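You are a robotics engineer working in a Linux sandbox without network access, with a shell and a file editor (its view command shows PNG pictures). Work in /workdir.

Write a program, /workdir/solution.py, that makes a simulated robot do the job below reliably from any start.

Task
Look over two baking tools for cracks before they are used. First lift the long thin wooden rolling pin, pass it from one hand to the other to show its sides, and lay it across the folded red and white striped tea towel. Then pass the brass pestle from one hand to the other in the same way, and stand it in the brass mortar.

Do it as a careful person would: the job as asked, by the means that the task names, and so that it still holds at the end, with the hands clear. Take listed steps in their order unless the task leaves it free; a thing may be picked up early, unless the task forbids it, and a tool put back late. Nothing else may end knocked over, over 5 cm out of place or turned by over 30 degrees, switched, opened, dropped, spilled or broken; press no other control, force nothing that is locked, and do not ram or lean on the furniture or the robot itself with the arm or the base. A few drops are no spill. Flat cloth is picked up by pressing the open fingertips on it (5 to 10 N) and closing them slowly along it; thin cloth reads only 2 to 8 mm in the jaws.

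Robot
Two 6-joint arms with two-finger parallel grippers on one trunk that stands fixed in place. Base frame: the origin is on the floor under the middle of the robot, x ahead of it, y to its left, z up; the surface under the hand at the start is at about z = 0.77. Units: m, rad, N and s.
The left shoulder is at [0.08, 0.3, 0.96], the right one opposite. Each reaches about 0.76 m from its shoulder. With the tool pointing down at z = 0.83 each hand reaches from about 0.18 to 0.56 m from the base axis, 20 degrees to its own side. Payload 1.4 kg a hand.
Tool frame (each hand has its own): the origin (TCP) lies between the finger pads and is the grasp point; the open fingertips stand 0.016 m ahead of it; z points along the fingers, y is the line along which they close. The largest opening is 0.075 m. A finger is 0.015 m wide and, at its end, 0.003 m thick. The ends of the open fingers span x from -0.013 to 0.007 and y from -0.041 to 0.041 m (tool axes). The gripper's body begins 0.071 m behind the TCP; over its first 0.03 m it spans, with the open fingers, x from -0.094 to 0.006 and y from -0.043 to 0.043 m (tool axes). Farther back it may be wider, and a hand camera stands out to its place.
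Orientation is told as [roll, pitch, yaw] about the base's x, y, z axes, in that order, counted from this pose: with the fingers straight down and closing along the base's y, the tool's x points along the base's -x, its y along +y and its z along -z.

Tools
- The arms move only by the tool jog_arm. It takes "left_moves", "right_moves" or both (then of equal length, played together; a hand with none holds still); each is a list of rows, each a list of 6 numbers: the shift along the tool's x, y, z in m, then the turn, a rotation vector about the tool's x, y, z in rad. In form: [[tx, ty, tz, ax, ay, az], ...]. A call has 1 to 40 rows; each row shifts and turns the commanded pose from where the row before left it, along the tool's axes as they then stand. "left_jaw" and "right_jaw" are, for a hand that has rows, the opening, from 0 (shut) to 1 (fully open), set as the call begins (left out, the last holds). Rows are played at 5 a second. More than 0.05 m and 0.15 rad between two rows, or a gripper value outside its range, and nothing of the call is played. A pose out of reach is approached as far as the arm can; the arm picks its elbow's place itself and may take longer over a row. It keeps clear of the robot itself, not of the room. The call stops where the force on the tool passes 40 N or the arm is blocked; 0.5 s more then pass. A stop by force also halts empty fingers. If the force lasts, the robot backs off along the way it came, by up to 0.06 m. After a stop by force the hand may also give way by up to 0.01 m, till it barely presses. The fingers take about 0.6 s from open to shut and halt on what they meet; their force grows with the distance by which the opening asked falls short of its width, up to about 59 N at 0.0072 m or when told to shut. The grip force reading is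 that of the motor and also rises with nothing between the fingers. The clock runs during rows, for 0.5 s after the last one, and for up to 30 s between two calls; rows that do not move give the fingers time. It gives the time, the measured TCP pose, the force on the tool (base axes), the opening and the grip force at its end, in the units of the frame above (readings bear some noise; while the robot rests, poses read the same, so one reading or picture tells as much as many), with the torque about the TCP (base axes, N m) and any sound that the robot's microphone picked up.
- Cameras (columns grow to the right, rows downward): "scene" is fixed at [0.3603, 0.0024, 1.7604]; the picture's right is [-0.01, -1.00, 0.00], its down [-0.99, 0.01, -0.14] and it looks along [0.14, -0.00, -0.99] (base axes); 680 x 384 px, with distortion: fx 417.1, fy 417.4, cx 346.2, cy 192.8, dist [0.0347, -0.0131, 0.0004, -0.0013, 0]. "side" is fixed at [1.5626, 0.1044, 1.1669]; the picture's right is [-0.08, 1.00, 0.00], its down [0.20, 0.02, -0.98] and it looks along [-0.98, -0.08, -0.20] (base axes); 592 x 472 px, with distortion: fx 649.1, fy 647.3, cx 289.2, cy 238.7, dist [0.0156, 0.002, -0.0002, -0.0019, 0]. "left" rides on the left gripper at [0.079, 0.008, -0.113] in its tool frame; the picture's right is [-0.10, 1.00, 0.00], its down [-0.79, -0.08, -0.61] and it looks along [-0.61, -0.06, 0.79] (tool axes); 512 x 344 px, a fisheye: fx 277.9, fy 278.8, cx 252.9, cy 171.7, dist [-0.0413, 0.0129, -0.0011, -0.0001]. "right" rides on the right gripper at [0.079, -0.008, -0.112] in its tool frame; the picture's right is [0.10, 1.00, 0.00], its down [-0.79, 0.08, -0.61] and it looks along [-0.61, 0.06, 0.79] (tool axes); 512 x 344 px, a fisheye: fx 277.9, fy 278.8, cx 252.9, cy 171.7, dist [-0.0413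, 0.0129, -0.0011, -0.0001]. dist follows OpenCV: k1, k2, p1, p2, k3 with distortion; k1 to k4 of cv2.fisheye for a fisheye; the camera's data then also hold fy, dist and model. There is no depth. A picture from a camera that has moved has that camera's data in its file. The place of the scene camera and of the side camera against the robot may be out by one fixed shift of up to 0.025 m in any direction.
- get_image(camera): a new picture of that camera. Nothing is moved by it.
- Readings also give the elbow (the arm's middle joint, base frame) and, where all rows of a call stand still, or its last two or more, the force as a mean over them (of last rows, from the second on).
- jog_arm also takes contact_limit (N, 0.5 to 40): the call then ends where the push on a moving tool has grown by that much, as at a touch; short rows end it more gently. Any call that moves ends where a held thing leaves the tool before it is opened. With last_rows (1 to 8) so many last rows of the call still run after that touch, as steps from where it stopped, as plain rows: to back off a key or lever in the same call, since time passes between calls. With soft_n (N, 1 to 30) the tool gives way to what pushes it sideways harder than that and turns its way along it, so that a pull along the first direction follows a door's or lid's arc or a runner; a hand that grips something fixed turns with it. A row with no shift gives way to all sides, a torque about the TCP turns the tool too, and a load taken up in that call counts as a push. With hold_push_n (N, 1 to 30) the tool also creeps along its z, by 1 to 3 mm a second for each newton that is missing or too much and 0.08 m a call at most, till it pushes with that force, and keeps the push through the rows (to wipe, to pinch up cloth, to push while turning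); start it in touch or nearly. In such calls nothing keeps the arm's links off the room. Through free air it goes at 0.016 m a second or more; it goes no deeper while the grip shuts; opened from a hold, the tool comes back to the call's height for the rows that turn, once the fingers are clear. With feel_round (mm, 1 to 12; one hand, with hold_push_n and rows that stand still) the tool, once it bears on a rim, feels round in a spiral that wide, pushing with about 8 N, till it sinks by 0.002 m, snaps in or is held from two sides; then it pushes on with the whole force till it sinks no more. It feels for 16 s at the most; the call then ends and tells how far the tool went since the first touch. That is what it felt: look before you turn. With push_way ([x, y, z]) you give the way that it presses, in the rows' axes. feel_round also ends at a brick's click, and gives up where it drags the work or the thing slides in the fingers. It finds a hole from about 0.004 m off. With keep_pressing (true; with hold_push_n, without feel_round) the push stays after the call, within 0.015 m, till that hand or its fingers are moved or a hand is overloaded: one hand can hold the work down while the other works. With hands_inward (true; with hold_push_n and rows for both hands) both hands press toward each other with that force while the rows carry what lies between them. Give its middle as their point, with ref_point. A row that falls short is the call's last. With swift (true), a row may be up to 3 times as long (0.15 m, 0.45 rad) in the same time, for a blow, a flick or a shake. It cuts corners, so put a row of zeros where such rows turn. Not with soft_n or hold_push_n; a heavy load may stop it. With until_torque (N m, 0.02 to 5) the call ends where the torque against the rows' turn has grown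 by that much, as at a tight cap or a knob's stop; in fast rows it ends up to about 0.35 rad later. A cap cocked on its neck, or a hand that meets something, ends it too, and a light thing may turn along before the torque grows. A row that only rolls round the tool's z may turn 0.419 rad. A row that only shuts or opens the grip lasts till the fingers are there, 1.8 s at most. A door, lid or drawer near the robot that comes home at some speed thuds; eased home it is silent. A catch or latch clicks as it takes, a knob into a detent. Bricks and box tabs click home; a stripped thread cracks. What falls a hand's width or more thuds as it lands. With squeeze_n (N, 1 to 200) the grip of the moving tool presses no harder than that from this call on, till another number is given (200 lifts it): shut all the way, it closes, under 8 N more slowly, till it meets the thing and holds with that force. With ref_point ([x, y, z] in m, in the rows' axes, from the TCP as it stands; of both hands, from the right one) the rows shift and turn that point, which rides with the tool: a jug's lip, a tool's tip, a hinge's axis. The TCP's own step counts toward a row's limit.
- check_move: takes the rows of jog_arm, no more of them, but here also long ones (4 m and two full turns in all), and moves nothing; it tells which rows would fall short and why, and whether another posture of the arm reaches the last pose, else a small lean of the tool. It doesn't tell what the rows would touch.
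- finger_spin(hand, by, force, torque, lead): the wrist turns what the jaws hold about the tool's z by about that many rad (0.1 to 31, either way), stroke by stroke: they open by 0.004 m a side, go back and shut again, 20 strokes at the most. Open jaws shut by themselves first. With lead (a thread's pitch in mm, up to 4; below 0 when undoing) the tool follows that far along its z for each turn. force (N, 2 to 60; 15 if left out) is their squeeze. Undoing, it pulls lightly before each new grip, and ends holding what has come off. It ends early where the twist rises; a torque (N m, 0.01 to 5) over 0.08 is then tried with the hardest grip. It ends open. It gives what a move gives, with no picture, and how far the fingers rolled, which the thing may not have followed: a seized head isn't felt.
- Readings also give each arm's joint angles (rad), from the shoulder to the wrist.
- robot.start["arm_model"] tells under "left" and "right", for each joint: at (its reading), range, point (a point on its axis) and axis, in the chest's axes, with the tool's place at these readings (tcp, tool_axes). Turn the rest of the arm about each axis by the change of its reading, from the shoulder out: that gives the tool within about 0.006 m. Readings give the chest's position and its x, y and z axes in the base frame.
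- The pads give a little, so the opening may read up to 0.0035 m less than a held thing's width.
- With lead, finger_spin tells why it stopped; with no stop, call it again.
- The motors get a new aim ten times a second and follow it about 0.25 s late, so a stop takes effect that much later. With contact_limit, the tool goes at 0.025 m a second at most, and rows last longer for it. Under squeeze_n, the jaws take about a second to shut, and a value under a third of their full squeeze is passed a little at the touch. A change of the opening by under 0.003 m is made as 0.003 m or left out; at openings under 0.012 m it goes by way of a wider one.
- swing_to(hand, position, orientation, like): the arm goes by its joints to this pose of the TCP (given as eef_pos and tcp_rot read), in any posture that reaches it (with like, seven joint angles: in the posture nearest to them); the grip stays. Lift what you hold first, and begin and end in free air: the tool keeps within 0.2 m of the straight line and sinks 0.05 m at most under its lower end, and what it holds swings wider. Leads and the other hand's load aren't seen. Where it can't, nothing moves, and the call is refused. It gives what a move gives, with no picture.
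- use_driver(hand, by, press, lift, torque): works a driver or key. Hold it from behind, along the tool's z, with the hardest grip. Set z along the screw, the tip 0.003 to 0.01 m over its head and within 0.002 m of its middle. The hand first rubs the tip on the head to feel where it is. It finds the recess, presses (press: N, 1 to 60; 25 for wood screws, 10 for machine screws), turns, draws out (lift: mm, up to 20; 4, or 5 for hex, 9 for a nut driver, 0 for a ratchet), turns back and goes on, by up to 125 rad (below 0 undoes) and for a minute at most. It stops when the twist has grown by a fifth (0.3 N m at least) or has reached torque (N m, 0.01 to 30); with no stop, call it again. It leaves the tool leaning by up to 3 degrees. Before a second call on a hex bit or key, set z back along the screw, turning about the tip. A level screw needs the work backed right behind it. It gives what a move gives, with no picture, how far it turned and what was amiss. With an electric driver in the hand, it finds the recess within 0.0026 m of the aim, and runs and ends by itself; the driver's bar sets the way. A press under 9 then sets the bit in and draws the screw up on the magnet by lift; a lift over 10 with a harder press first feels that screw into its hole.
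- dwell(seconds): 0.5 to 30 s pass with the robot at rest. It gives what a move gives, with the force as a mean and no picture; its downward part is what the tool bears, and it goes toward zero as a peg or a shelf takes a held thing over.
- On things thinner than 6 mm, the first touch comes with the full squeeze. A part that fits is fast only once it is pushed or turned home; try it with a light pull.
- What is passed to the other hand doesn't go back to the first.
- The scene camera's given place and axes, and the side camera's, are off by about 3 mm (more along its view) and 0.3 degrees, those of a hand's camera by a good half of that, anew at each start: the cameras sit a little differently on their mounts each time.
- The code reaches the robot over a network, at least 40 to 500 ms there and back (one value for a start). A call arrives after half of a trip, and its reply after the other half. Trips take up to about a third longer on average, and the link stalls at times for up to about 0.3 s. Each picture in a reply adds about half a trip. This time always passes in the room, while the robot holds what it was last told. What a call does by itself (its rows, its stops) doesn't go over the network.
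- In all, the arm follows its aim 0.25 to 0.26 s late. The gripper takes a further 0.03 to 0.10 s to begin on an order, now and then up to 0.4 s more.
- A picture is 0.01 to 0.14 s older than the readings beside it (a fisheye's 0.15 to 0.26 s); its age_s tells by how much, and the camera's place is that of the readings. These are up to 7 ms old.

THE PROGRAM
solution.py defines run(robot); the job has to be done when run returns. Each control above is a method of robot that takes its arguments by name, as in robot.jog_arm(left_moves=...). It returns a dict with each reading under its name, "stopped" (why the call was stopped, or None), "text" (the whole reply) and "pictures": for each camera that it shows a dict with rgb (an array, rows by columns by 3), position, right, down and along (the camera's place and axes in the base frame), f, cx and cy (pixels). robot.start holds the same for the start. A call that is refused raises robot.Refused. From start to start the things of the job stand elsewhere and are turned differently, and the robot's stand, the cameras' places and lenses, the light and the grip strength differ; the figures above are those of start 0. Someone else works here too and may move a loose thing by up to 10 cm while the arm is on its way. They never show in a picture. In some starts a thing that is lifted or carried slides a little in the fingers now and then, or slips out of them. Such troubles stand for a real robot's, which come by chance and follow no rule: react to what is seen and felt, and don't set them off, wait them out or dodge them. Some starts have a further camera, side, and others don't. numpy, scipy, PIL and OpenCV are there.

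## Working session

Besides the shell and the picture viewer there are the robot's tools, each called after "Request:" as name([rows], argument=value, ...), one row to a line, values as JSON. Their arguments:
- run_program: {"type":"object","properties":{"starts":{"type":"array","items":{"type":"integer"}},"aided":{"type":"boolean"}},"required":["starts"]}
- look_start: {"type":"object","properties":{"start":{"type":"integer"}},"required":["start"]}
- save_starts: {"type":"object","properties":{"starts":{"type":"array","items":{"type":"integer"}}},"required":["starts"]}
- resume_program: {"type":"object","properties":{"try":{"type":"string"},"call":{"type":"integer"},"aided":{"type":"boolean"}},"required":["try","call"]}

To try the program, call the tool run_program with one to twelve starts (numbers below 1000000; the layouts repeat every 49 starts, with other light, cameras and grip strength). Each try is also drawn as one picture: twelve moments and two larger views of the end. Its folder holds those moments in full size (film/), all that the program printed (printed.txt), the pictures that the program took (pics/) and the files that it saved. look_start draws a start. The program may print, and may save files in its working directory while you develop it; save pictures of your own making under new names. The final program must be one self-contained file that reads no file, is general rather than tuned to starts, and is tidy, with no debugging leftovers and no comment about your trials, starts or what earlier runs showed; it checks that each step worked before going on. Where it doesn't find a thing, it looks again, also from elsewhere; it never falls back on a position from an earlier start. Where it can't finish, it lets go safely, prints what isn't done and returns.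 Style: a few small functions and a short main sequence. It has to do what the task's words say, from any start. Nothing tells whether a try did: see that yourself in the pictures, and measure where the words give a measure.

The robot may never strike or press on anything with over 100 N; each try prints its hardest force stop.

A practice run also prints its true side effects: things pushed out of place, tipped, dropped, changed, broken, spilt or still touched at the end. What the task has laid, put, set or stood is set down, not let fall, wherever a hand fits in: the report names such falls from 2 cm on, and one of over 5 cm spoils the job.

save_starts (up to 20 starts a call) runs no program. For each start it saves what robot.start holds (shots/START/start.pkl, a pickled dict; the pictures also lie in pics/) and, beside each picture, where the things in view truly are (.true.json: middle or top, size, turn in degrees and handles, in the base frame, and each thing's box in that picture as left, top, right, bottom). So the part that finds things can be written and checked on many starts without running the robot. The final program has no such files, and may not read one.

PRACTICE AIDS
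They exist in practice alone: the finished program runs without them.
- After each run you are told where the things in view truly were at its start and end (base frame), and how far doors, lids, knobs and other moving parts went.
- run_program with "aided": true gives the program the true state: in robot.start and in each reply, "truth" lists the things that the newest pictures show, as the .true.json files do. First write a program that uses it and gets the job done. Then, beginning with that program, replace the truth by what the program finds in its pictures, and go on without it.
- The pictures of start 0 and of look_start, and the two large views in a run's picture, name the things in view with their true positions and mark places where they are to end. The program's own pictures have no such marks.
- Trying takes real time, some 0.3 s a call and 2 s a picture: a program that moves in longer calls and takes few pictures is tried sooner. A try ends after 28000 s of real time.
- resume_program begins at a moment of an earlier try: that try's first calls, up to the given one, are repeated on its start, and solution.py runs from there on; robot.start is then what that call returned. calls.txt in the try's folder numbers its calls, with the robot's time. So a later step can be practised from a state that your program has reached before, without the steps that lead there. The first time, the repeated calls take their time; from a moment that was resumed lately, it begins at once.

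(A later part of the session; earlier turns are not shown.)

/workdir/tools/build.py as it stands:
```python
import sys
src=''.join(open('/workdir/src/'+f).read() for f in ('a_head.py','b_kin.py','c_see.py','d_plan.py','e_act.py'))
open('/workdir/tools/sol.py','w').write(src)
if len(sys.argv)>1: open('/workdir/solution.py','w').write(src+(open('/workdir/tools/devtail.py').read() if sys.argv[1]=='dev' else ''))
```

View /workdir/runs/026_start10000/film.png

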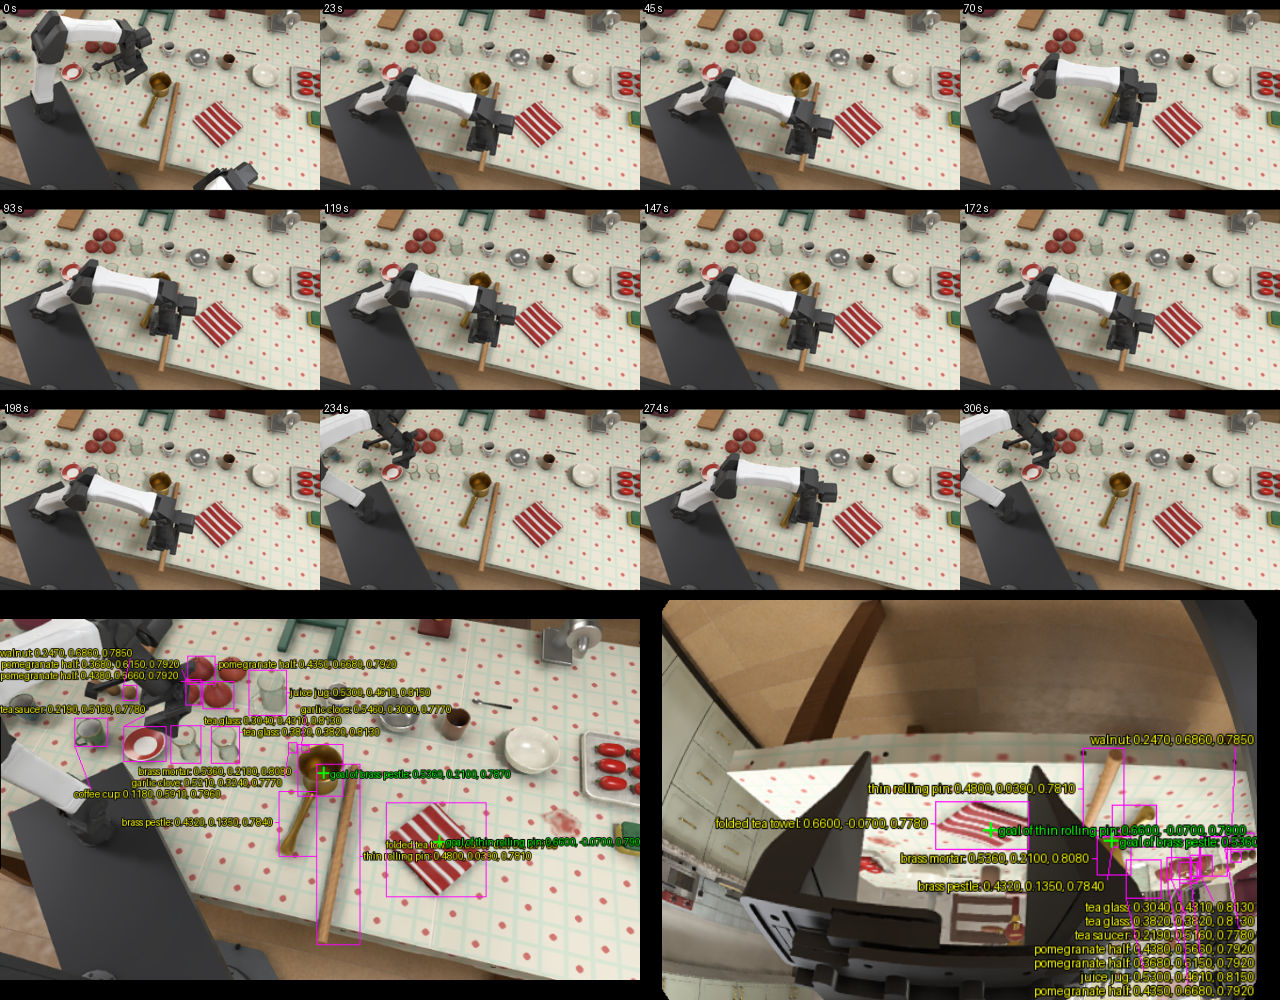

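View /workdir/runs/026_start10002/film.png

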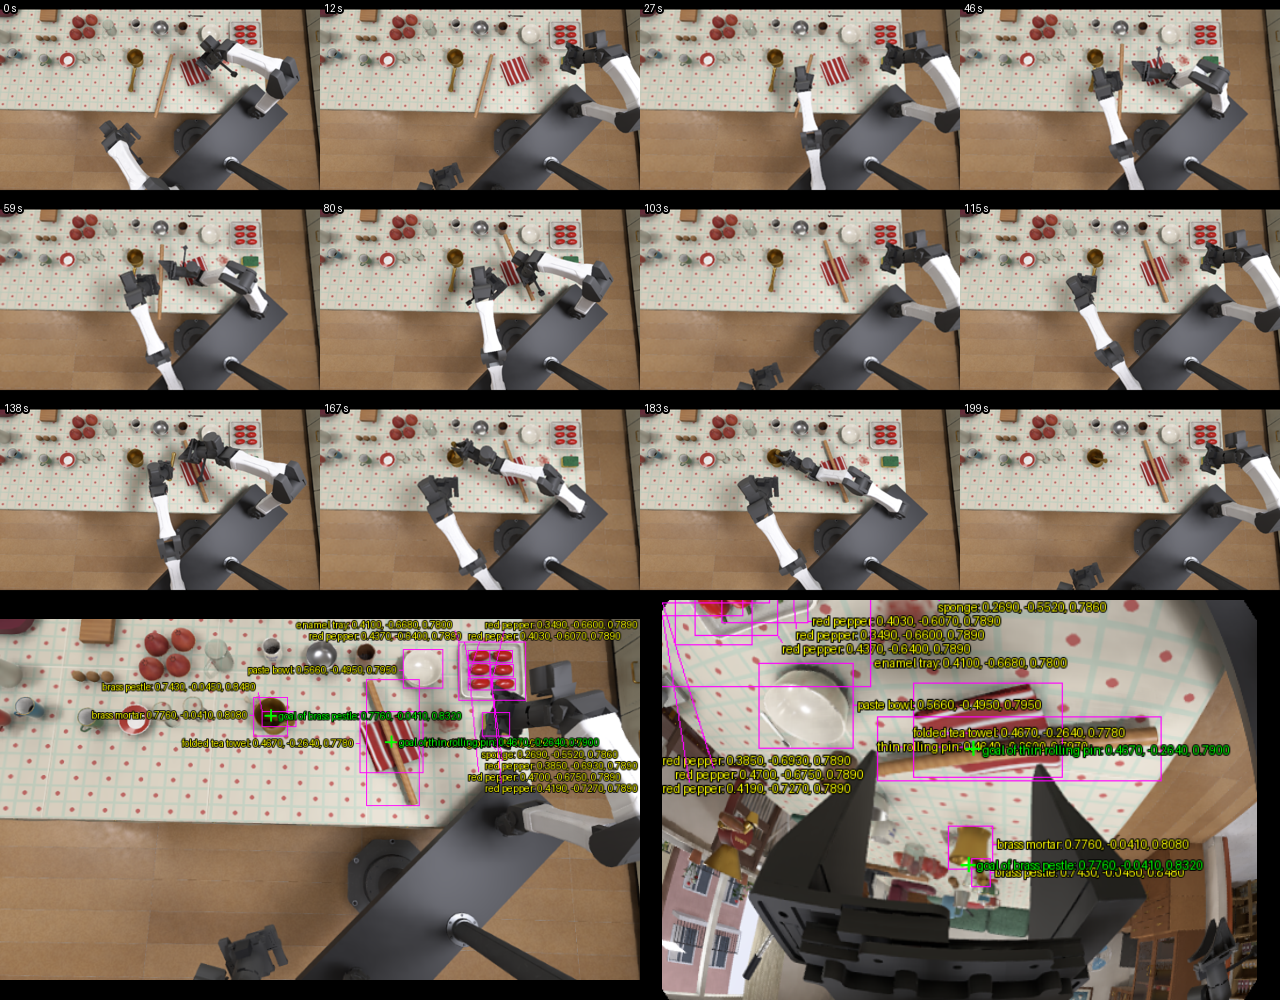

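```bash
cd /workdir; ls runs/026_start10000/pics | head -40; cat runs/026_start10000/calls.txt | head -30; cat tools/devtail.py; cat tools/rp.py; cat tools/ev.py
```

```text
000_left.json
000_left.png
000_right.json
000_right.png
000_scene.json
000_scene.png
000_side.json
000_side.png
007_left.json
007_left.png
008_right.json
008_right.png
009_scene.json
009_scene.png
012_left.json
012_left.png
013_scene.json
013_scene.png
017_left.json
017_left.png
018_right.json
018_right.png
019_scene.json
019_scene.png
022_left.json
022_left.png
023_scene.json
023_scene.png
027_left.json
027_left.png
028_right.json
028_right.png
029_scene.json
029_scene.png
032_left.json
032_left.png
033_scene.json
033_scene.png
037_left.json
037_left.png
1 3.0 s jog_arm
2 6.0 s jog_arm
3 8.6 s jog_arm
4 11.6 s jog_arm
5 11.7 s get_image
6 12.1 s get_image
7 12.3 s get_image
8 23.2 s jog_arm
9 23.4 s get_image
10 23.7 s get_image
11 31.8 s jog_arm
12 33.4 s jog_arm
13 33.5 s get_image
14 33.9 s get_image
15 34.1 s get_image
16 44.7 s jog_arm
17 44.8 s get_image
18 45.1 s get_image
19 54.7 s jog_arm
20 56.3 s jog_arm
21 56.4 s get_image
22 56.9 s get_image
23 57.2 s get_image
24 70.0 s jog_arm
25 70.1 s get_image
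26 70.3 s get_image
27 77.0 s jog_arm
28 78.6 s jog_arm
29 78.8 s get_image
30 79.2 s get_image


# ================================================================ development only
import pickle as _pk, time as _tm, traceback as _tb
np.set_printoptions(precision=1, suppress=True, linewidth=200)
_N = {PIN: 'thin rolling pin', PESTLE: 'brass pestle', MORTAR: 'brass mortar', TOWEL: 'folded tea towel'}
_S = dict(log=[], n=0, truth={}, ref=None, t=0.0, work=None, out=[])


def _say(*a):
    _S['out'].append(f"[{_S['n']:3d} {_S['t']:5.1f}] " + ' '.join(str(x) for x in a))


class _Proxy:
    def __init__(s, robot):
        s.robot, s.start, s.Refused = robot, robot.start, robot.Refused
        s.note(robot.start)
        _S['log'].append(dict(kind='start', reply=robot.start))

    def note(s, r):
        _S['t'] = r.get('time', _S['t'])
        t = r.get('truth') or []
        for x in (t['things'] if isinstance(t, dict) else t):
            _S['truth'][x['name']] = x

    def jog_arm(s, **k):
        r = s.robot.jog_arm(**k); _S['n'] += 1; s.note(r); w = _S['work']
        _S['log'].append(dict(kind='jog', n=_S['n'], args=k, reply={a: b for a, b in r.items() if a != 'pictures'},
                              aim=[a.aim for a in w.arms], err=[a.error.copy() for a in w.arms],
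                              load=[a.load and (a.load[0].name, a.load[1]) for a in w.arms]))
        if r['stopped'] or 'as far' in r['text'] or 'sound' in r['text'].lower() or 'thud' in r['text']:
            _say('!!', r['text'].split('time:')[0][:300].replace('\n', ' '), r.get('sound'))
        return r

    def get_image(s, **k):
        r = s.robot.get_image(**k); _S['n'] += 1; s.note(r); w = _S['work']
        _S['log'].append(dict(kind='pic', n=_S['n'], args=k, reply=r, err=[a.error.copy() for a in w.arms],
                              joints=[a.joints.copy() for a in w.arms], gap=[a.gap for a in w.arms],
                              load=[a.load and (a.load[0].name, a.load[1]) for a in w.arms],
                              poses={a.name: b for a, b in w.table.poses.items()}))
        return r


def _cmp(shape, pose):
    t = _S['truth'].get(_N[shape])
    o = f"{shape.name[:3]}{(pose[0] * 1000).round().astype(int)}"
    if shape is not MORTAR:
        o += f"h{np.degrees(np.arctan2(pose[1][1], pose[1][0])):.0f} s{np.degrees(np.arcsin(pose[1][2].clip(-1, 1))):.1f}"
    if t is None:
        return o
    if _S['ref'] is None and shape is MORTAR:
        _S['ref'] = (pose[0] - t['centre']) * [1, 1, 0]
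    return o + f" err{(pose[0] - t['centre'] - (0 if _S['ref'] is None else _S['ref'])) * 1000} tilt{t['tilt']}"


def _wrap(owner, name, after):
    f = getattr(owner, name) if owner else globals()[name]

    def g(*a, **k):
        r = f(*a, **k); o = after(r, *a, **k)
        if o: _say(name, o)
        return r
    setattr(owner, name, g) if owner else globals().__setitem__(name, g)


def _grip(g):
    m, a = g; c = m - (m @ a) * a
    return f"st{-(m @ a) * 1000:.0f} ln{np.degrees(np.arctan2(a[2] * -np.sign(a[0]), abs(a[0]))):.1f} w{-np.sign(a[0]):.0f} off{c * 1000}"


def _held(r, w, arm, *a):
    return f"{arm.hand} gap{arm.gap * 1000:.1f} {_grip(arm.load[1])} " + _cmp(arm.load[0], carried(arm.load[1], arm.tool())) if arm.load else None


def _force(arm):
    return np.array([x for x in _S['log'] if x['kind'] == 'jog'][-1]['reply'][arm.hand + '_force'])


_wrap(Work, 'find', lambda r, w, v, shapes: ' | '.join(_cmp(s, w.table.poses[s]) if s in w.table.poses else 'NO ' + s.name for s in sorted(shapes, key=lambda s: s is not MORTAR)))
_wrap(None, 'register', lambda r, *a: 'none' if r is None else f"{r[0] * 1000}{np.degrees(twist(r[1]))}")
_wrap(None, 'check_grip', _held)
_wrap(None, 'clasp', _held)
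_wrap(None, 'fit', lambda r, shape, pose, spread, views, *a: f"{shape.name[:3]} m{r[1]:.2f}" if r[1] < 0.85 or len(a) > 1 else None)
_wrap(None, 'check_place', lambda r, w, shape, v: f"{r * 1000:.1f} " + _cmp(shape, w.table.poses[shape]))
_wrap(Work, 'slide', lambda r, w, arm, goal, *a: f"{arm.hand} miss{(arm.tool()[0] - arm.tool(goal)[0]) * 1000}{np.degrees(twist(arm.tool()[1] @ arm.tool(goal)[1].T))} F{_force(arm)}")
_wrap(None, 'touch_down', lambda r, w, arm, goal: f"miss{(arm.tool()[0] - arm.tool(goal)[0]) * 1000} F{_force(arm)} " + _held(r, w, arm))
_wrap(None, 'plan_route', lambda r, t, arm, goal: f"{arm.hand} to{(arm.tool(goal)[0] * 1000).round()} worst{strain(t, arm, r[1:-1], arm.gap, arm.load, arm.other.body()).max():.1f}")
_wrap(None, 'plan_take', lambda r, t, arm, shape, *a: f"{arm.hand} {r[0]:.1f}")
_wrap(None, 'plan_goal', lambda r, t, arm, shape, *a: f"{arm.hand} {r[0]:.1f} {_grip(r[2])}")
_init, _print = Work.__init__, print


def _work_init(w, robot):
    _S['work'] = w; _init(w, robot)


def print(*a):
    _say(*a); _print(f"[{_S['n']}]", *a)


Work.__init__, _run = _work_init, run


def run(robot):
    t0 = _tm.process_time()
    try:
        _run(_Proxy(robot))
    except Exception:
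        print(_tb.format_exc())
    finally:
        _print('calls', _S['n'], 'time', _S['t'], 'cpu', round(_tm.process_time() - t0))
        open('dev.txt', 'w').write('\n'.join(_S['out']) + '\n')
        _pk.dump(_S['log'], open('log.pkl', 'wb'))
# replay helpers: rebuild the views of a logged look
import sys,pickle; sys.path.insert(0,'/workdir/tools')
from sol import *
np.set_printoptions(precision=1,suppress=True,linewidth=200)
SH={s.name:s for s in (PIN,PESTLE,MORTAR,TOWEL)}
N={PIN:'thin rolling pin',PESTLE:'brass pestle',MORTAR:'brass mortar',TOWEL:'folded tea towel'}
class R: pass
_c={}
def logof(run):
    if run not in _c:
        _c.clear(); log=pickle.load(open(f'/workdir/runs/{run}/log.pkl','rb')); r=R(); r.start=log[0]['reply']; _c[run]=log,Work(r)
    return _c[run]
def looks(run):
    log,_=logof(run); out=[]; cur=[]
    for e in log[1:]:
        if e['kind']=='pic':
            cur.append(e['n'])
            if e['args']['camera']=='scene': out.append(cur); cur=[]
        else: cur=[]
    return out
def replay(run,ns):
    log,w=logof(run); views=[]; truth={}
    for n in ns:
        e=[x for x in log if x.get('n')==n][0]
        for a,q,g,er,ld in zip(w.arms,e['joints'],e['gap'],e['err'],e['load']):
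            a.joints,a.gap,a.error,a.load=q,g,er,ld and (SH[ld[0]],ld[1]); a.fixes=a.fixes[:1]
        learn=Arm.learn; Arm.learn=lambda *a: None
        views.append(w.view(e['args']['camera'],e['reply'])); views[-1].rgb=e['reply']['pictures'][e['args']['camera']]['rgb']; Arm.learn=learn
        w.table.poses={SH[k]:v for k,v in e['poses'].items()}
        t=e['reply'].get('truth') or []
        for x in (t['things'] if isinstance(t,dict) else t): truth[x['name']]=x
    return w,views[::-1],truth
def top(v,z=TABLE): return np.dstack([v.from_above(v.rgb[...,k],z) for k in (2,1,0)])[::-1,::-1].astype(np.uint8)
def grey(m): return cv2.cvtColor(((m.clip(-1,1)+1)*127).astype(np.uint8)[::-1,::-1],cv2.COLOR_GRAY2BGR)
def save(name,rows,sc=1): cv2.imwrite(f'/workdir/view/{name}.png',cv2.resize(np.vstack([np.hstack(r) for r in rows]),None,fx=sc,fy=sc,interpolation=cv2.INTER_AREA))
# ev.py shape run:n1,n2,n3 ... : pictures with their evidence, the prior (red) and the fit (green)
import sys; sys.path.insert(0,'/workdir/tools')
from rp import *
import sol
fits=[]; _fit=sol.fit
def fit(*a):
    r=_fit(*a); fits.append(r); return r
sol.fit=fit
sh={'pin':PIN,'pes':PESTLE,'mor':MORTAR,'tow':TOWEL}[sys.argv[1]]; rows=[]
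for g in sys.argv[2:]:
    run,last=g.split(':'); ns=[l for l in looks(run) if l[-1]==int(last)][0]
    w,views,truth=replay(run,ns); h=w.holder(); P=w.table.poses; fits.clear()
    if h and h.load[0] is sh: prior=carried(h.load[1],h.tool()); find_held(*h.load,h.tool(),[v for v in views if v.anchored],P); best=fits[-1]
    else:
        prior=P.pop(sh,None); locate(sh,[v for v in views if v.anchored],P,prior,1.0); best=max(fits,key=lambda f:f[1])
    print(g,[round(f[1],2) for f in fits],best[0][0]*1000,truth[N[sh]]['centre']); row=[]
    for v in views:
        t=best[0][0]; ev=clues(v,sh,t,P)
        a=v.rgb[...,::-1].copy(); b=cv2.cvtColor(((ev+1)*127).astype(np.uint8),cv2.COLOR_GRAY2BGR)
        for pose,col in ((prior,(0,0,255)),(best[0],(0,255,0))):
            if pose is None: continue
            m=(depth_inside(sh,*pose,v.place,v.sight.reshape(-1,3)@v.axes.T)>0).reshape(a.shape[:2]).astype(np.uint8)
            b[m>cv2.erode(m,np.ones((3,3)))]=col
        c=v.project(t); W,H=(384,258) if v.fisheye else (192,129)
        x=int(np.clip(c[0]-W/2,0,a.shape[1]-W)); y=int(np.clip(c[1]-H/2,0,a.shape[0]-H))
        a,b=[cv2.resize(i[y:y+H,x:x+W],(384,258),interpolation=cv2.INTER_CUBIC) for i in (a,b)]
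        cv2.putText(a,g[4:],(4,16),0,0.6,(0,255,0),2); row.append(np.vstack([a,b]))
    rows.append(row+[0*row[0]]*(3-len(row)))
save('out',rows,1 if len(rows)<3 else 0.85)
```

```bash
cd /workdir; python tools/build.py dev; echo ok
```

```text
ok
```

Request:
run_program(starts=[10000,10002], aided=true)

```text
start 10000: the program ran to its end; ended at 302 s after 103 calls; force stops 0; side effects: none; picture: runs/027_start10000/film.png
truly, at the start (base frame, m): thin rolling pin middle [0.48, 0.039, 0.781], turned -133.0 degrees; folded tea towel middle [0.66, -0.07, 0.778], turned -173.0 degrees; brass pestle middle [0.432, 0.135, 0.784], turned 135.0 degrees; brass mortar middle [0.536, 0.21, 0.808], turned 135.0 degrees; tea glass middle [0.382, 0.382, 0.813], turned 135.0 degrees; garlic clove middle [0.521, 0.324, 0.777], turned -105.0 degrees; tea glass middle [0.304, 0.431, 0.813], turned 135.0 degrees; garlic clove middle [0.546, 0.3, 0.777], turned -125.0 degrees; garlic clove middle [0.571, 0.276, 0.777], turned -145.0 degrees; juice jug middle [0.53, 0.461, 0.815], turned -165.0 degrees; pomegranate half middle [0.438, 0.566, 0.792], turned 135.0 degrees; tea saucer middle [0.219, 0.516, 0.778], turned 169.0 degrees; ground coffee pot middle [0.693, 0.382, 0.795], turned -45.0 degrees; pomegranate half middle [0.368, 0.615, 0.792], turned 135.0 degrees; pomegranate half middle [0.509, 0.622, 0.792], turned 135.0 degrees; pomegranate half middle [0.435, 0.668, 0.792], turned 135.0 degrees
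truly, at the end (base frame, m): thin rolling pin middle [0.48, 0.039, 0.781], turned -133.0 degrees; folded tea towel middle [0.66, -0.07, 0.778], turned -173.0 degrees; brass pestle middle [0.432, 0.135, 0.784], turned 135.0 degrees; brass mortar middle [0.536, 0.21, 0.808], turned 135.0 degrees; tea glass middle [0.304, 0.431, 0.813], turned 135.0 degrees; tea glass middle [0.382, 0.382, 0.813], turned 135.0 degrees; tea saucer middle [0.219, 0.516, 0.778], turned 169.0 degrees; pomegranate half middle [0.438, 0.566, 0.792], turned 135.0 degrees; pomegranate half middle [0.368, 0.615, 0.792], turned 135.0 degrees; juice jug middle [0.53, 0.461, 0.815], turned -165.0 degrees; garlic clove middle [0.521, 0.324, 0.777], turned -105.0 degrees; coffee cup middle [0.118, 0.591, 0.796], turned -165.0 degrees; garlic clove middle [0.546, 0.3, 0.777], turned -125.0 degrees; walnut middle [0.247, 0.686, 0.785], turned -150.0 degrees; pomegranate half middle [0.435, 0.668, 0.792], turned 135.0 degrees; garlic clove middle [0.571, 0.276, 0.777], turned -145.0 degrees
[10] Trouble: the rolling pin is no longer where it was
[18] Trouble: the rolling pin is no longer where it was
[26] Trouble: the rolling pin is no longer where it was
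[34] Trouble: the rolling pin is no longer where it was
[42] Trouble: the rolling pin is no longer where it was
[50] Trouble: the rolling pin is no longer where it was
[58] Trouble: the rolling pin is no longer where it was
[66] Trouble: the rolling pin is no longer where it was
[74] Trouble: the rolling pin is no longer where it was
[82] Trouble: the rolling pin is no longer where it was
[90] Trouble: the rolling pin is no longer where it was
[98] Trouble: the rolling pin is no longer where it was
[103] Not done: the rolling pin has not been passed over and put in its place.
[103] Not done: the pestle has not been passed over and put in its place.
calls 103 time 301.1 cpu 158

start 10002: the program ran to its end; ended at 694 s after 322 calls; force stops 0; side effects: none; picture: runs/027_start10002/film.png
truly, at the start (base frame, m): thin rolling pin middle [0.538, -0.052, 0.781], turned 122.0 degrees; folded tea towel middle [0.467, -0.264, 0.778], turned -114.0 degrees; brass pestle middle [0.7, 0.063, 0.784], turned 45.0 degrees; brass mortar middle [0.776, -0.041, 0.808], turned 45.0 degrees; side stand middle [4.015, 1.568, 0.36], turned -45.0 degrees; paste bowl middle [0.566, -0.495, 0.795], turned 45.0 degrees; sponge middle [0.269, -0.552, 0.786]; red pepper middle [0.403, -0.607, 0.789], turned 50.0 degrees; bean pot middle [0.721, -0.396, 0.8], turned 45.0 degrees; red pepper middle [0.437, -0.64, 0.789], turned 47.0 degrees; red pepper middle [0.349, -0.66, 0.789], turned 44.0 degrees; enamel tray middle [0.41, -0.668, 0.78], turned 45.0 degrees; red pepper middle [0.47, -0.675, 0.789], turned 47.0 degrees; red pepper middle [0.385, -0.693, 0.789], turned 44.0 degrees; tea spoon middle [0.735, -0.538, 0.772], turned 45.0 degrees; small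 steel bowl middle [0.82, -0.297, 0.79], turned 45.0 degrees
truly, at the end (base frame, m): thin rolling pin middle [0.463, -0.259, 0.797], turned -25.0 degrees; folded tea towel middle [0.467, -0.264, 0.778], turned -114.0 degrees; brass pestle middle [0.504, -0.081, 0.784], turned -66.0 degrees; brass mortar middle [0.776, -0.041, 0.808], turned 45.0 degrees; side stand middle [4.015, 1.568, 0.36], turned -45.0 degrees; sponge middle [0.269, -0.552, 0.786]; red pepper middle [0.403, -0.607, 0.789], turned 50.0 degrees; red pepper middle [0.349, -0.66, 0.789], turned 44.0 degrees; red pepper middle [0.437, -0.64, 0.789], turned 47.0 degrees; paste bowl middle [0.566, -0.495, 0.795], turned 45.0 degrees; enamel tray middle [0.41, -0.668, 0.78], turned 45.0 degrees; red pepper middle [0.385, -0.693, 0.789], turned 44.0 degrees; red pepper middle [0.47, -0.675, 0.789], turned 47.0 degrees; red pepper middle [0.419, -0.727, 0.789], turned 39.0 degrees
[73] Trouble: the place is out of the right hand's reach
[96] Trouble: the place is out of the right hand's reach
[122] Trouble: the place is out of the right hand's reach
[145] Trouble: the place is out of the right hand's reach
[168] Trouble: the place is out of the right hand's reach
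[192] Trouble: the place is out of the right hand's reach
[214] Trouble: the place is out of the right hand's reach
[236] Trouble: the place is out of the right hand's reach
[260] Trouble: the place is out of the right hand's reach
[283] Trouble: the place is out of the right hand's reach
[306] Trouble: the place is out of the right hand's reach
[322] Not done: the pestle has not been passed over and put in its place.
calls 322 time 693.7 cpu 182
```

```bash
cd /workdir; export OMP_NUM_THREADS=1; grep -v "plan_route" runs/027_start10000/dev.txt | cut -c1-260 | head -40; echo; grep -v "plan_route\|register" runs/027_start10002/dev.txt | cut -c1-220 | sed -n 30,130p
```

```text
[  0   0.0] register [6.5 5.  0.1][0.8 0.8 1.5]
[  0   0.0] register [ 1.8  8.5 -1. ][-1.4 -1.4  2.3]
[  1   3.2] slide left miss[ 1.3 -0.3 -0.6][-0.   0.  -0.1] F[-0.3  0.3 -2.7]
[  3   9.1] slide right miss[ 1.4 -0.3 -1.4][ 0.  -0.3  0.1] F[-0.1 -0.8 -1.7]
[  5  12.1] register [-0.4 -1.8 -2. ][-0.8  0.2 -0. ]
[  6  12.1] register none
[  7  12.1] fit rol m0.76
[  7  12.1] fit pes m0.07
[  7  12.1] find mor[540 216 808] err[0.  0.  0.1] tilt0 | tea[663 -65 778]h5 s0.0 err[-1.6 -1.1  0.5] tilt0 | rol[400 -48 781]h47 s0.0 err[-84.  -92.9   0.3] tilt0 | pes[439 143 784]h38 s-0.0 err[ 3.   1.7 -0.4] tilt91
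[  7  12.1] plan_take left 3.8
[  7  12.1] plan_goal right 18.2 st131 ln7.4 w-1 off[0. 0. 0.]
[  7  12.1] plan_take right 3.7
[  7  12.1] plan_goal left 25.9 st136 ln17.6 w-1 off[0. 0. 0.]
[  7  12.1] plan_take left 3.8
[  9  26.4] register [ 0.8  6.1 -3.1][ 1.4 -0.5  0.1]
[ 10  26.4] fit rol m0.41
[ 10  26.4] fit rol m0.40
[ 10  26.4] fit rol m0.37
[ 10  26.4] find rol[356 -95 782]h47 s-0.0 err[-128.2 -139.8    0.9] tilt0
[ 10  26.4] Trouble: the rolling pin is no longer where it was
[ 13  38.1] register [-0.3 -3.4  2.6][-0.2 -0.9 -0.2]
[ 14  38.1] register none
[ 15  38.1] fit rol m0.75
[ 15  38.1] fit pes m0.12
[ 15  38.1] find mor[541 216 808] err[ 0.6  0.4 -0.1] tilt0 | tea[663 -65 778]h5 s0.0 err[-1.6 -1.1  0.5] tilt0 | rol[404 -44 782]h48 s0.1 err[-80.2 -88.8   0.6] tilt0 | pes[439 143 783]h38 s-0.1 err[ 3.2  2.  -0.6] tilt91
[ 15  38.1] plan_take left 3.8
[ 15  38.1] plan_goal right 18.2 st131 ln7.4 w-1 off[0. 0. 0.]
[ 15  38.1] plan_take right 3.7
[ 15  38.1] plan_goal left 25.8 st137 ln17.8 w-1 off[ 0.  0. -0.]
[ 15  38.1] plan_take left 3.8
[ 17  50.6] register [-1.8  4.2 -3.2][ 1.3 -0.5  0.1]
[ 18  50.6] fit rol m0.42
[ 18  50.6] fit rol m0.41
[ 18  50.6] fit rol m0.54
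[ 18  50.6] find rol[ 424 -161  780]h134 s-0.1 err[ -60.6 -206.3   -1.4] tilt0
[ 18  50.6] Trouble: the rolling pin is no longer where it was
[ 21  61.2] register [-0.3 -2.7  2.3][-0.1 -0.9 -0.2]
[ 22  61.2] register none
[ 23  61.2] fit rol m0.28
[ 23  61.2] fit rol m0.76

[ 34  85.7] fit rol m1.71
[ 34  85.7] fit rol m1.71
[ 34  85.7] check_grip right gap21.2 st114 ln-4.3 w-1 off[-0.1  1.2  1.1] rol[ 465 -273  884]h156 s0.2 err[ 2.  -1.3 -0.7] tilt113
[ 34  85.7] find tea[ 475 -278  778]h65 s0.0 err[-0.4  2.8  0.5] tilt0
[ 34  85.7] check_place 0.0 tea[ 475 -278  778]h65 s0.0 err[-0.4  2.8  0.5] tilt0
[ 34  85.7] plan_goal right 14.2 st114 ln-4.6 w-1 off[-0.1  1.2  1.1]
[ 34  85.7] slide right miss[-5.7 -2.2 -3.3][ 0.3 -0.3  1.7] F[ 4.4  0.3 -1.5]
[ 35  92.7] slide right miss[-2.   0.3 -0.3][0.2 0.4 0.4] F[-0.9  0.1  1.1]
[ 36  94.7] touch_down miss[ 0.7  0.8 -0.6] F[-1.2  0.1  2.1] right gap21.2 st114 ln-4.6 w-1 off[-0.1  1.2  1.1] rol[ 474 -275  797]h155 s-0.0 err[ 2.6 -0.6 -0.6] tilt113
[ 38  94.7] find tea[ 475 -278  778]h65 s0.0 err[-0.4  2.8  0.5] tilt0
[ 38  94.7] check_place 0.0 tea[ 475 -278  778]h65 s0.0 err[-0.4  2.8  0.5] tilt0
[ 40 100.3] slide right miss[ 0.   0.4 -0.2][ 0.   0.2 -0.1] F[-1.2  0.6 -2. ]
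[ 45 108.7] fit pes m-0.51
[ 45 108.7] find mor[784 -58 808] err[-0.2 -1.  -0. ] tilt0 | tea[ 475 -278  778]h65 s0.0 err[-0.4  2.8  0.5] tilt0 | rol[ 473 -276  797]h155 s0.0 err[ 1.5 -0.7  0.3] tilt117 | pes[711  44 783]h-52 s-0.0 err[ 2.2 -2.6 -0
[ 45 108.7] plan_take left 5.7
[ 45 108.7] plan_goal right 11.7 st38 ln2.6 w1 off[0. 0. 0.]
[ 45 108.7] plan_take right inf
[ 45 108.7] plan_goal left 8.5 st36 ln1.9 w1 off[-0.  0.  0.]
[ 45 108.7] plan_take left 5.7
[ 48 120.8] fit pes m0.68
[ 48 120.8] fit pes m-0.19
[ 48 120.8] fit pes m0.66
[ 48 120.8] fit pes m0.67
[ 48 120.8] find pes[715  38 784]h-52 s-0.0 err[ 6.2 -8.5 -0.4] tilt91
[ 48 120.8] check_place 7.2 pes[715  38 784]h-52 s-0.0 err[ 6.2 -8.5 -0.4] tilt91
[ 48 120.8] plan_take left 5.8
[ 48 120.8] slide left miss[0.5 4.5 6.1][-0.4  0.4  0.2] F[-8.5  2.7 -0.7]
[ 50 127.9] slide left miss[0.5 0.  2.3][ 0.  -0.   0.1] F[-2.1  1.6  2. ]
[ 51 129.7] clasp left gap17.4 st-23 ln46.1 w1 off[5.8 0.  5.6] pes[716  39 784]h-52 s-0.0 err[ 7.3 -7.7  0.2] tilt91
[ 52 134.1] slide left miss[-1.7  0.2 -2.3][-0.1  0.3 -0. ] F[ 6.6 -2.3 -2.9]
[ 52 134.1] plan_goal right 11.7 st38 ln2.6 w1 off[0. 0. 0.]
[ 57 143.4] find mor[785 -58 808] err[ 0.3 -1.  -0.3] tilt0
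[ 57 143.4] fit pes m1.57
[ 57 143.4] fit pes m1.56
[ 57 143.4] check_grip left gap17.4 st-18 ln47.1 w1 off[6.2 0.8 5.7] pes[ 536 -161  906]h-55 s3.6 err[ 0.8 -1.4  0.2] tilt87
[ 58 148.2] slide right miss[ 1.2 -1.9  1.1][-0.2 -0.2 -0.1] F[-0.8 -0.5  1.5]
[ 59 150.4] slide right miss[ 0.1 -0.7  1. ][0.3 0.2 0.2] F[-4.2 -1.2  0.5]
[ 60 152.2] clasp right gap19.4 st41 ln2.7 w1 off[0.1 0.  1.7] pes[ 538 -160  908]h-55 s3.7 err[1.6 0.7 0.8] tilt86
[ 62 156.7] slide left miss[-0.6 -0.7 -4.1][ 0.1  0.3 -0. ] F[ 0.5 -0.4 -2.6]
[ 63 161.3] plan_goal right 8.4 st41 ln2.7 w1 off[0.1 0.  1.7]
[ 68 173.1] fit pes m0.85
[ 68 173.1] fit pes m0.85
[ 68 173.1] check_grip right gap19.4 st48 ln7.1 w1 off[ -1.3   1.3 -10.4] pes[751 -66 977]h8 s87.8 err[-0.1 -2.1  0.8] tilt2
[ 68 173.1] find mor[785 -59 808] err[ 0.3 -1.4 -0.4] tilt0
[ 68 173.1] check_place 0.4 mor[785 -59 808] err[ 0.3 -1.4 -0.4] tilt0
[ 68 173.1] plan_goal right 24.8 st48 ln7.1 w1 off[ -1.3   1.3 -10.4]
[ 73 185.4] fit pes m0.90
[ 73 185.4] fit pes m0.89
[ 73 185.4] check_grip right gap19.4 st50 ln16.3 w1 off[ -3.2   3.3 -11.1] pes[755 -67 976]h31 s87.4 err[ 1.5 -2.2 -0.1] tilt3
[ 73 185.4] find mor[785 -59 807] err[ 0.2 -1.6 -0.5] tilt0
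[ 73 185.4] check_place 0.3 mor[785 -59 807] err[ 0.2 -1.6 -0.5] tilt0
[ 73 185.4] plan_goal right inf st50 ln16.3 w1 off[ -3.2   3.3 -11.1]
[ 73 185.4] Trouble: the place is out of the right hand's reach
[ 77 191.3] fit pes m0.18
[ 77 191.3] fit pes m0.17
[ 77 191.3] check_grip right gap19.4 st50 ln16.3 w1 off[ -3.2   3.3 -11.1] pes[755 -68 975]h31 s87.3 err[ 0.8 -3.7 -0. ] tilt3
[ 78 198.0] slide right miss[-0.2 -2.   4.6][-0.  -0.1  0. ] F[-10.1  -5.7  -5.3]
[ 82 205.8] slide right miss[3.8 0.9 5.9][ 0.5 -1.  -0.1] F[1.8 1.3 3.8]
[ 83 207.9] touch_down miss[ 4.5  1.2 11.1] F[-1.7 -0.6  5.3] right gap19.4 st50 ln16.3 w1 off[ -3.2   3.3 -11.1] pes[504 -81 799]h23 s5.0 err[-0.9  1.9 12. ] tilt89
[ 85 212.6] slide right miss[ 2.4 -1.1 -0.8][-0.   0.2  0.2] F[ 2.3  0.6 -1. ]
[ 90 218.1] fit pes m-1.21
[ 90 218.1] find mor[784 -58 808] err[-0.1 -1.  -0.4] tilt0 | tea[ 475 -278  778]h65 s0.0 err[-0.4  2.8  0.5] tilt0 | rol[ 473 -276  797]h155 s0.0 err[ 1.5 -0.7  0.3] tilt117 | pes[508 -83 784]h23 s0.0 err[3.1 0.5 0.2] t
[ 90 218.1] plan_take right inf
[ 90 218.1] plan_goal right 11.3 st37 ln1.8 w1 off[-0.  0.  0.]
[ 90 218.1] plan_take right 3.5
[ 90 218.1] plan_goal right 11.3 st37 ln1.8 w1 off[-0.  0.  0.]
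[ 90 218.1] plan_take right 3.5
[ 93 230.2] fit pes m-0.00
[ 93 230.2] fit pes m0.75
[ 93 230.2] find pes[507 -84 784]h23 s0.0 err[ 2.9 -0.5  0.4] tilt91
[ 93 230.2] check_place 1.1 pes[507 -84 784]h23 s0.0 err[ 2.9 -0.5  0.4] tilt91
[ 93 230.2] plan_take right 2.8
[ 93 230.2] slide right miss[ 0.8 -1.5  1. ][ 0.1 -1.1  0.8] F[-4.  -3.2  0.2]
[ 94 235.7] slide right miss[1.6 0.8 1.5][ 0.2 -0.1  0.2] F[-3.5 -1.9  0.4]
[ 95 237.5] clasp right gap18.0 st-16 ln27.2 w1 off[2.9 0.  5.7] pes[507 -84 784]h23 s0.0 err[ 2.8 -0.3  0.4] tilt91
[ 96 241.3] slide right miss[ 1.9 -0.   1.5][ 0.1 -0.2  0.1] F[-0.2 -0.9 -6.4]
[ 96 241.3] plan_goal right inf st-16 ln27.2 w1 off[2.9 0.  5.7]
[ 96 241.3] Trouble: the place is out of the right hand's reach
[100 242.9] fit pes m1.44
[100 242.9] fit pes m1.44
[100 242.9] check_grip right gap18.0 st-15 ln27.4 w1 off[2.2 0.7 4.2] pes[490 -92 895]h23 s-0.1 err[ 0.2 -0.7  1.2] tilt91
[101 248.3] slide right miss[-0.6 -0.8  2.5][ 0.1 -0.1  0.1] F[-5.6 -0.9 -1.6]
[105 256.2] slide right miss[2.1 0.3 1.9][ 0.2 -0.4 -0.1] F[-3.1 -0.1 -0.4]
[106 258.3] touch_down miss[0.8 1.2 4.5] F[-0.6  0.1  5. ] right gap18.0 st-15 ln27.4 w1 off[2.2 0.7 4.2] pes[508 -93 789]h25 s0.4 err[-1.6 -2.1  4.6] tilt91
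[108 263.1] slide right miss[ 0.4 -0.6 -1.3][0.  0.3 0.2] F[-4.4 -3.1 -2.3]
[113 268.0] fit pes m-1.12
[113 268.0] find mor[785 -58 808] err[ 0.3 -0.9 -0.5] tilt0 | tea[ 475 -278  778]h65 s0.0 err[-0.4  2.8  0.5] tilt0 | rol[ 473 -276  797]h155 s0.1 err[ 1.4 -0.7  0.2] tilt117 | pes[508 -93 787]h25 s0.5 err[-1.6 -0.3  3.4
[113 268.0] plan_take right inf
[113 268.0] plan_goal right 12.0 st36 ln2.0 w1 off[0. 0. 0.]
[113 268.0] plan_take right 3.1
[113 268.0] plan_goal right 12.0 st36 ln2.0 w1 off[0. 0. 0.]
[113 268.0] plan_take right 3.1
[116 279.6] fit pes m0.00
[116 279.6] fit pes m0.77
[116 279.6] find pes[508 -94 787]h24 s0.4 err[-1.1 -1.6  3.5] tilt91
[116 279.6] check_place 1.5 pes[508 -94 787]h24 s0.4 err[-1.1 -1.6  3.5] tilt91
[116 279.6] plan_take right 2.4
[116 279.6] slide right miss[ 0.2 -1.7  0.8][ 0.3 -1.   0.4] F[-4.3 -2.3  0.2]
[120 290.5] slide right miss[-0.4  0.1 -2.8][-0.   0.4 -0. ] F[-1.5 -1.  -0.2]
[121 292.3] clasp right gap17.7 st-18 ln26.5 w1 off[0.8 0.  1.7] pes[508 -94 787]h24 s0.4 err[-1.1 -1.6  3.5] tilt91
[122 296.1] slide right miss[2.7 0.  3.2][ 0.2  0.2 -0.1] F[-0.5  0.4 -5.8]
```

```bash
cd /workdir; export OMP_NUM_THREADS=1; python tools/ev.py pin 027_start10000:7 027_start10000:10
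```

```text
027_start10000:7 [np.float64(0.75), np.float64(1.12)] [384.7 -64.5 781.1] [0.48, 0.039, 0.781]
027_start10000:10 [np.float64(0.41), np.float64(0.4), np.float64(0.31)] [355.9 -94.7 781.9] [0.48, 0.039, 0.781]
```

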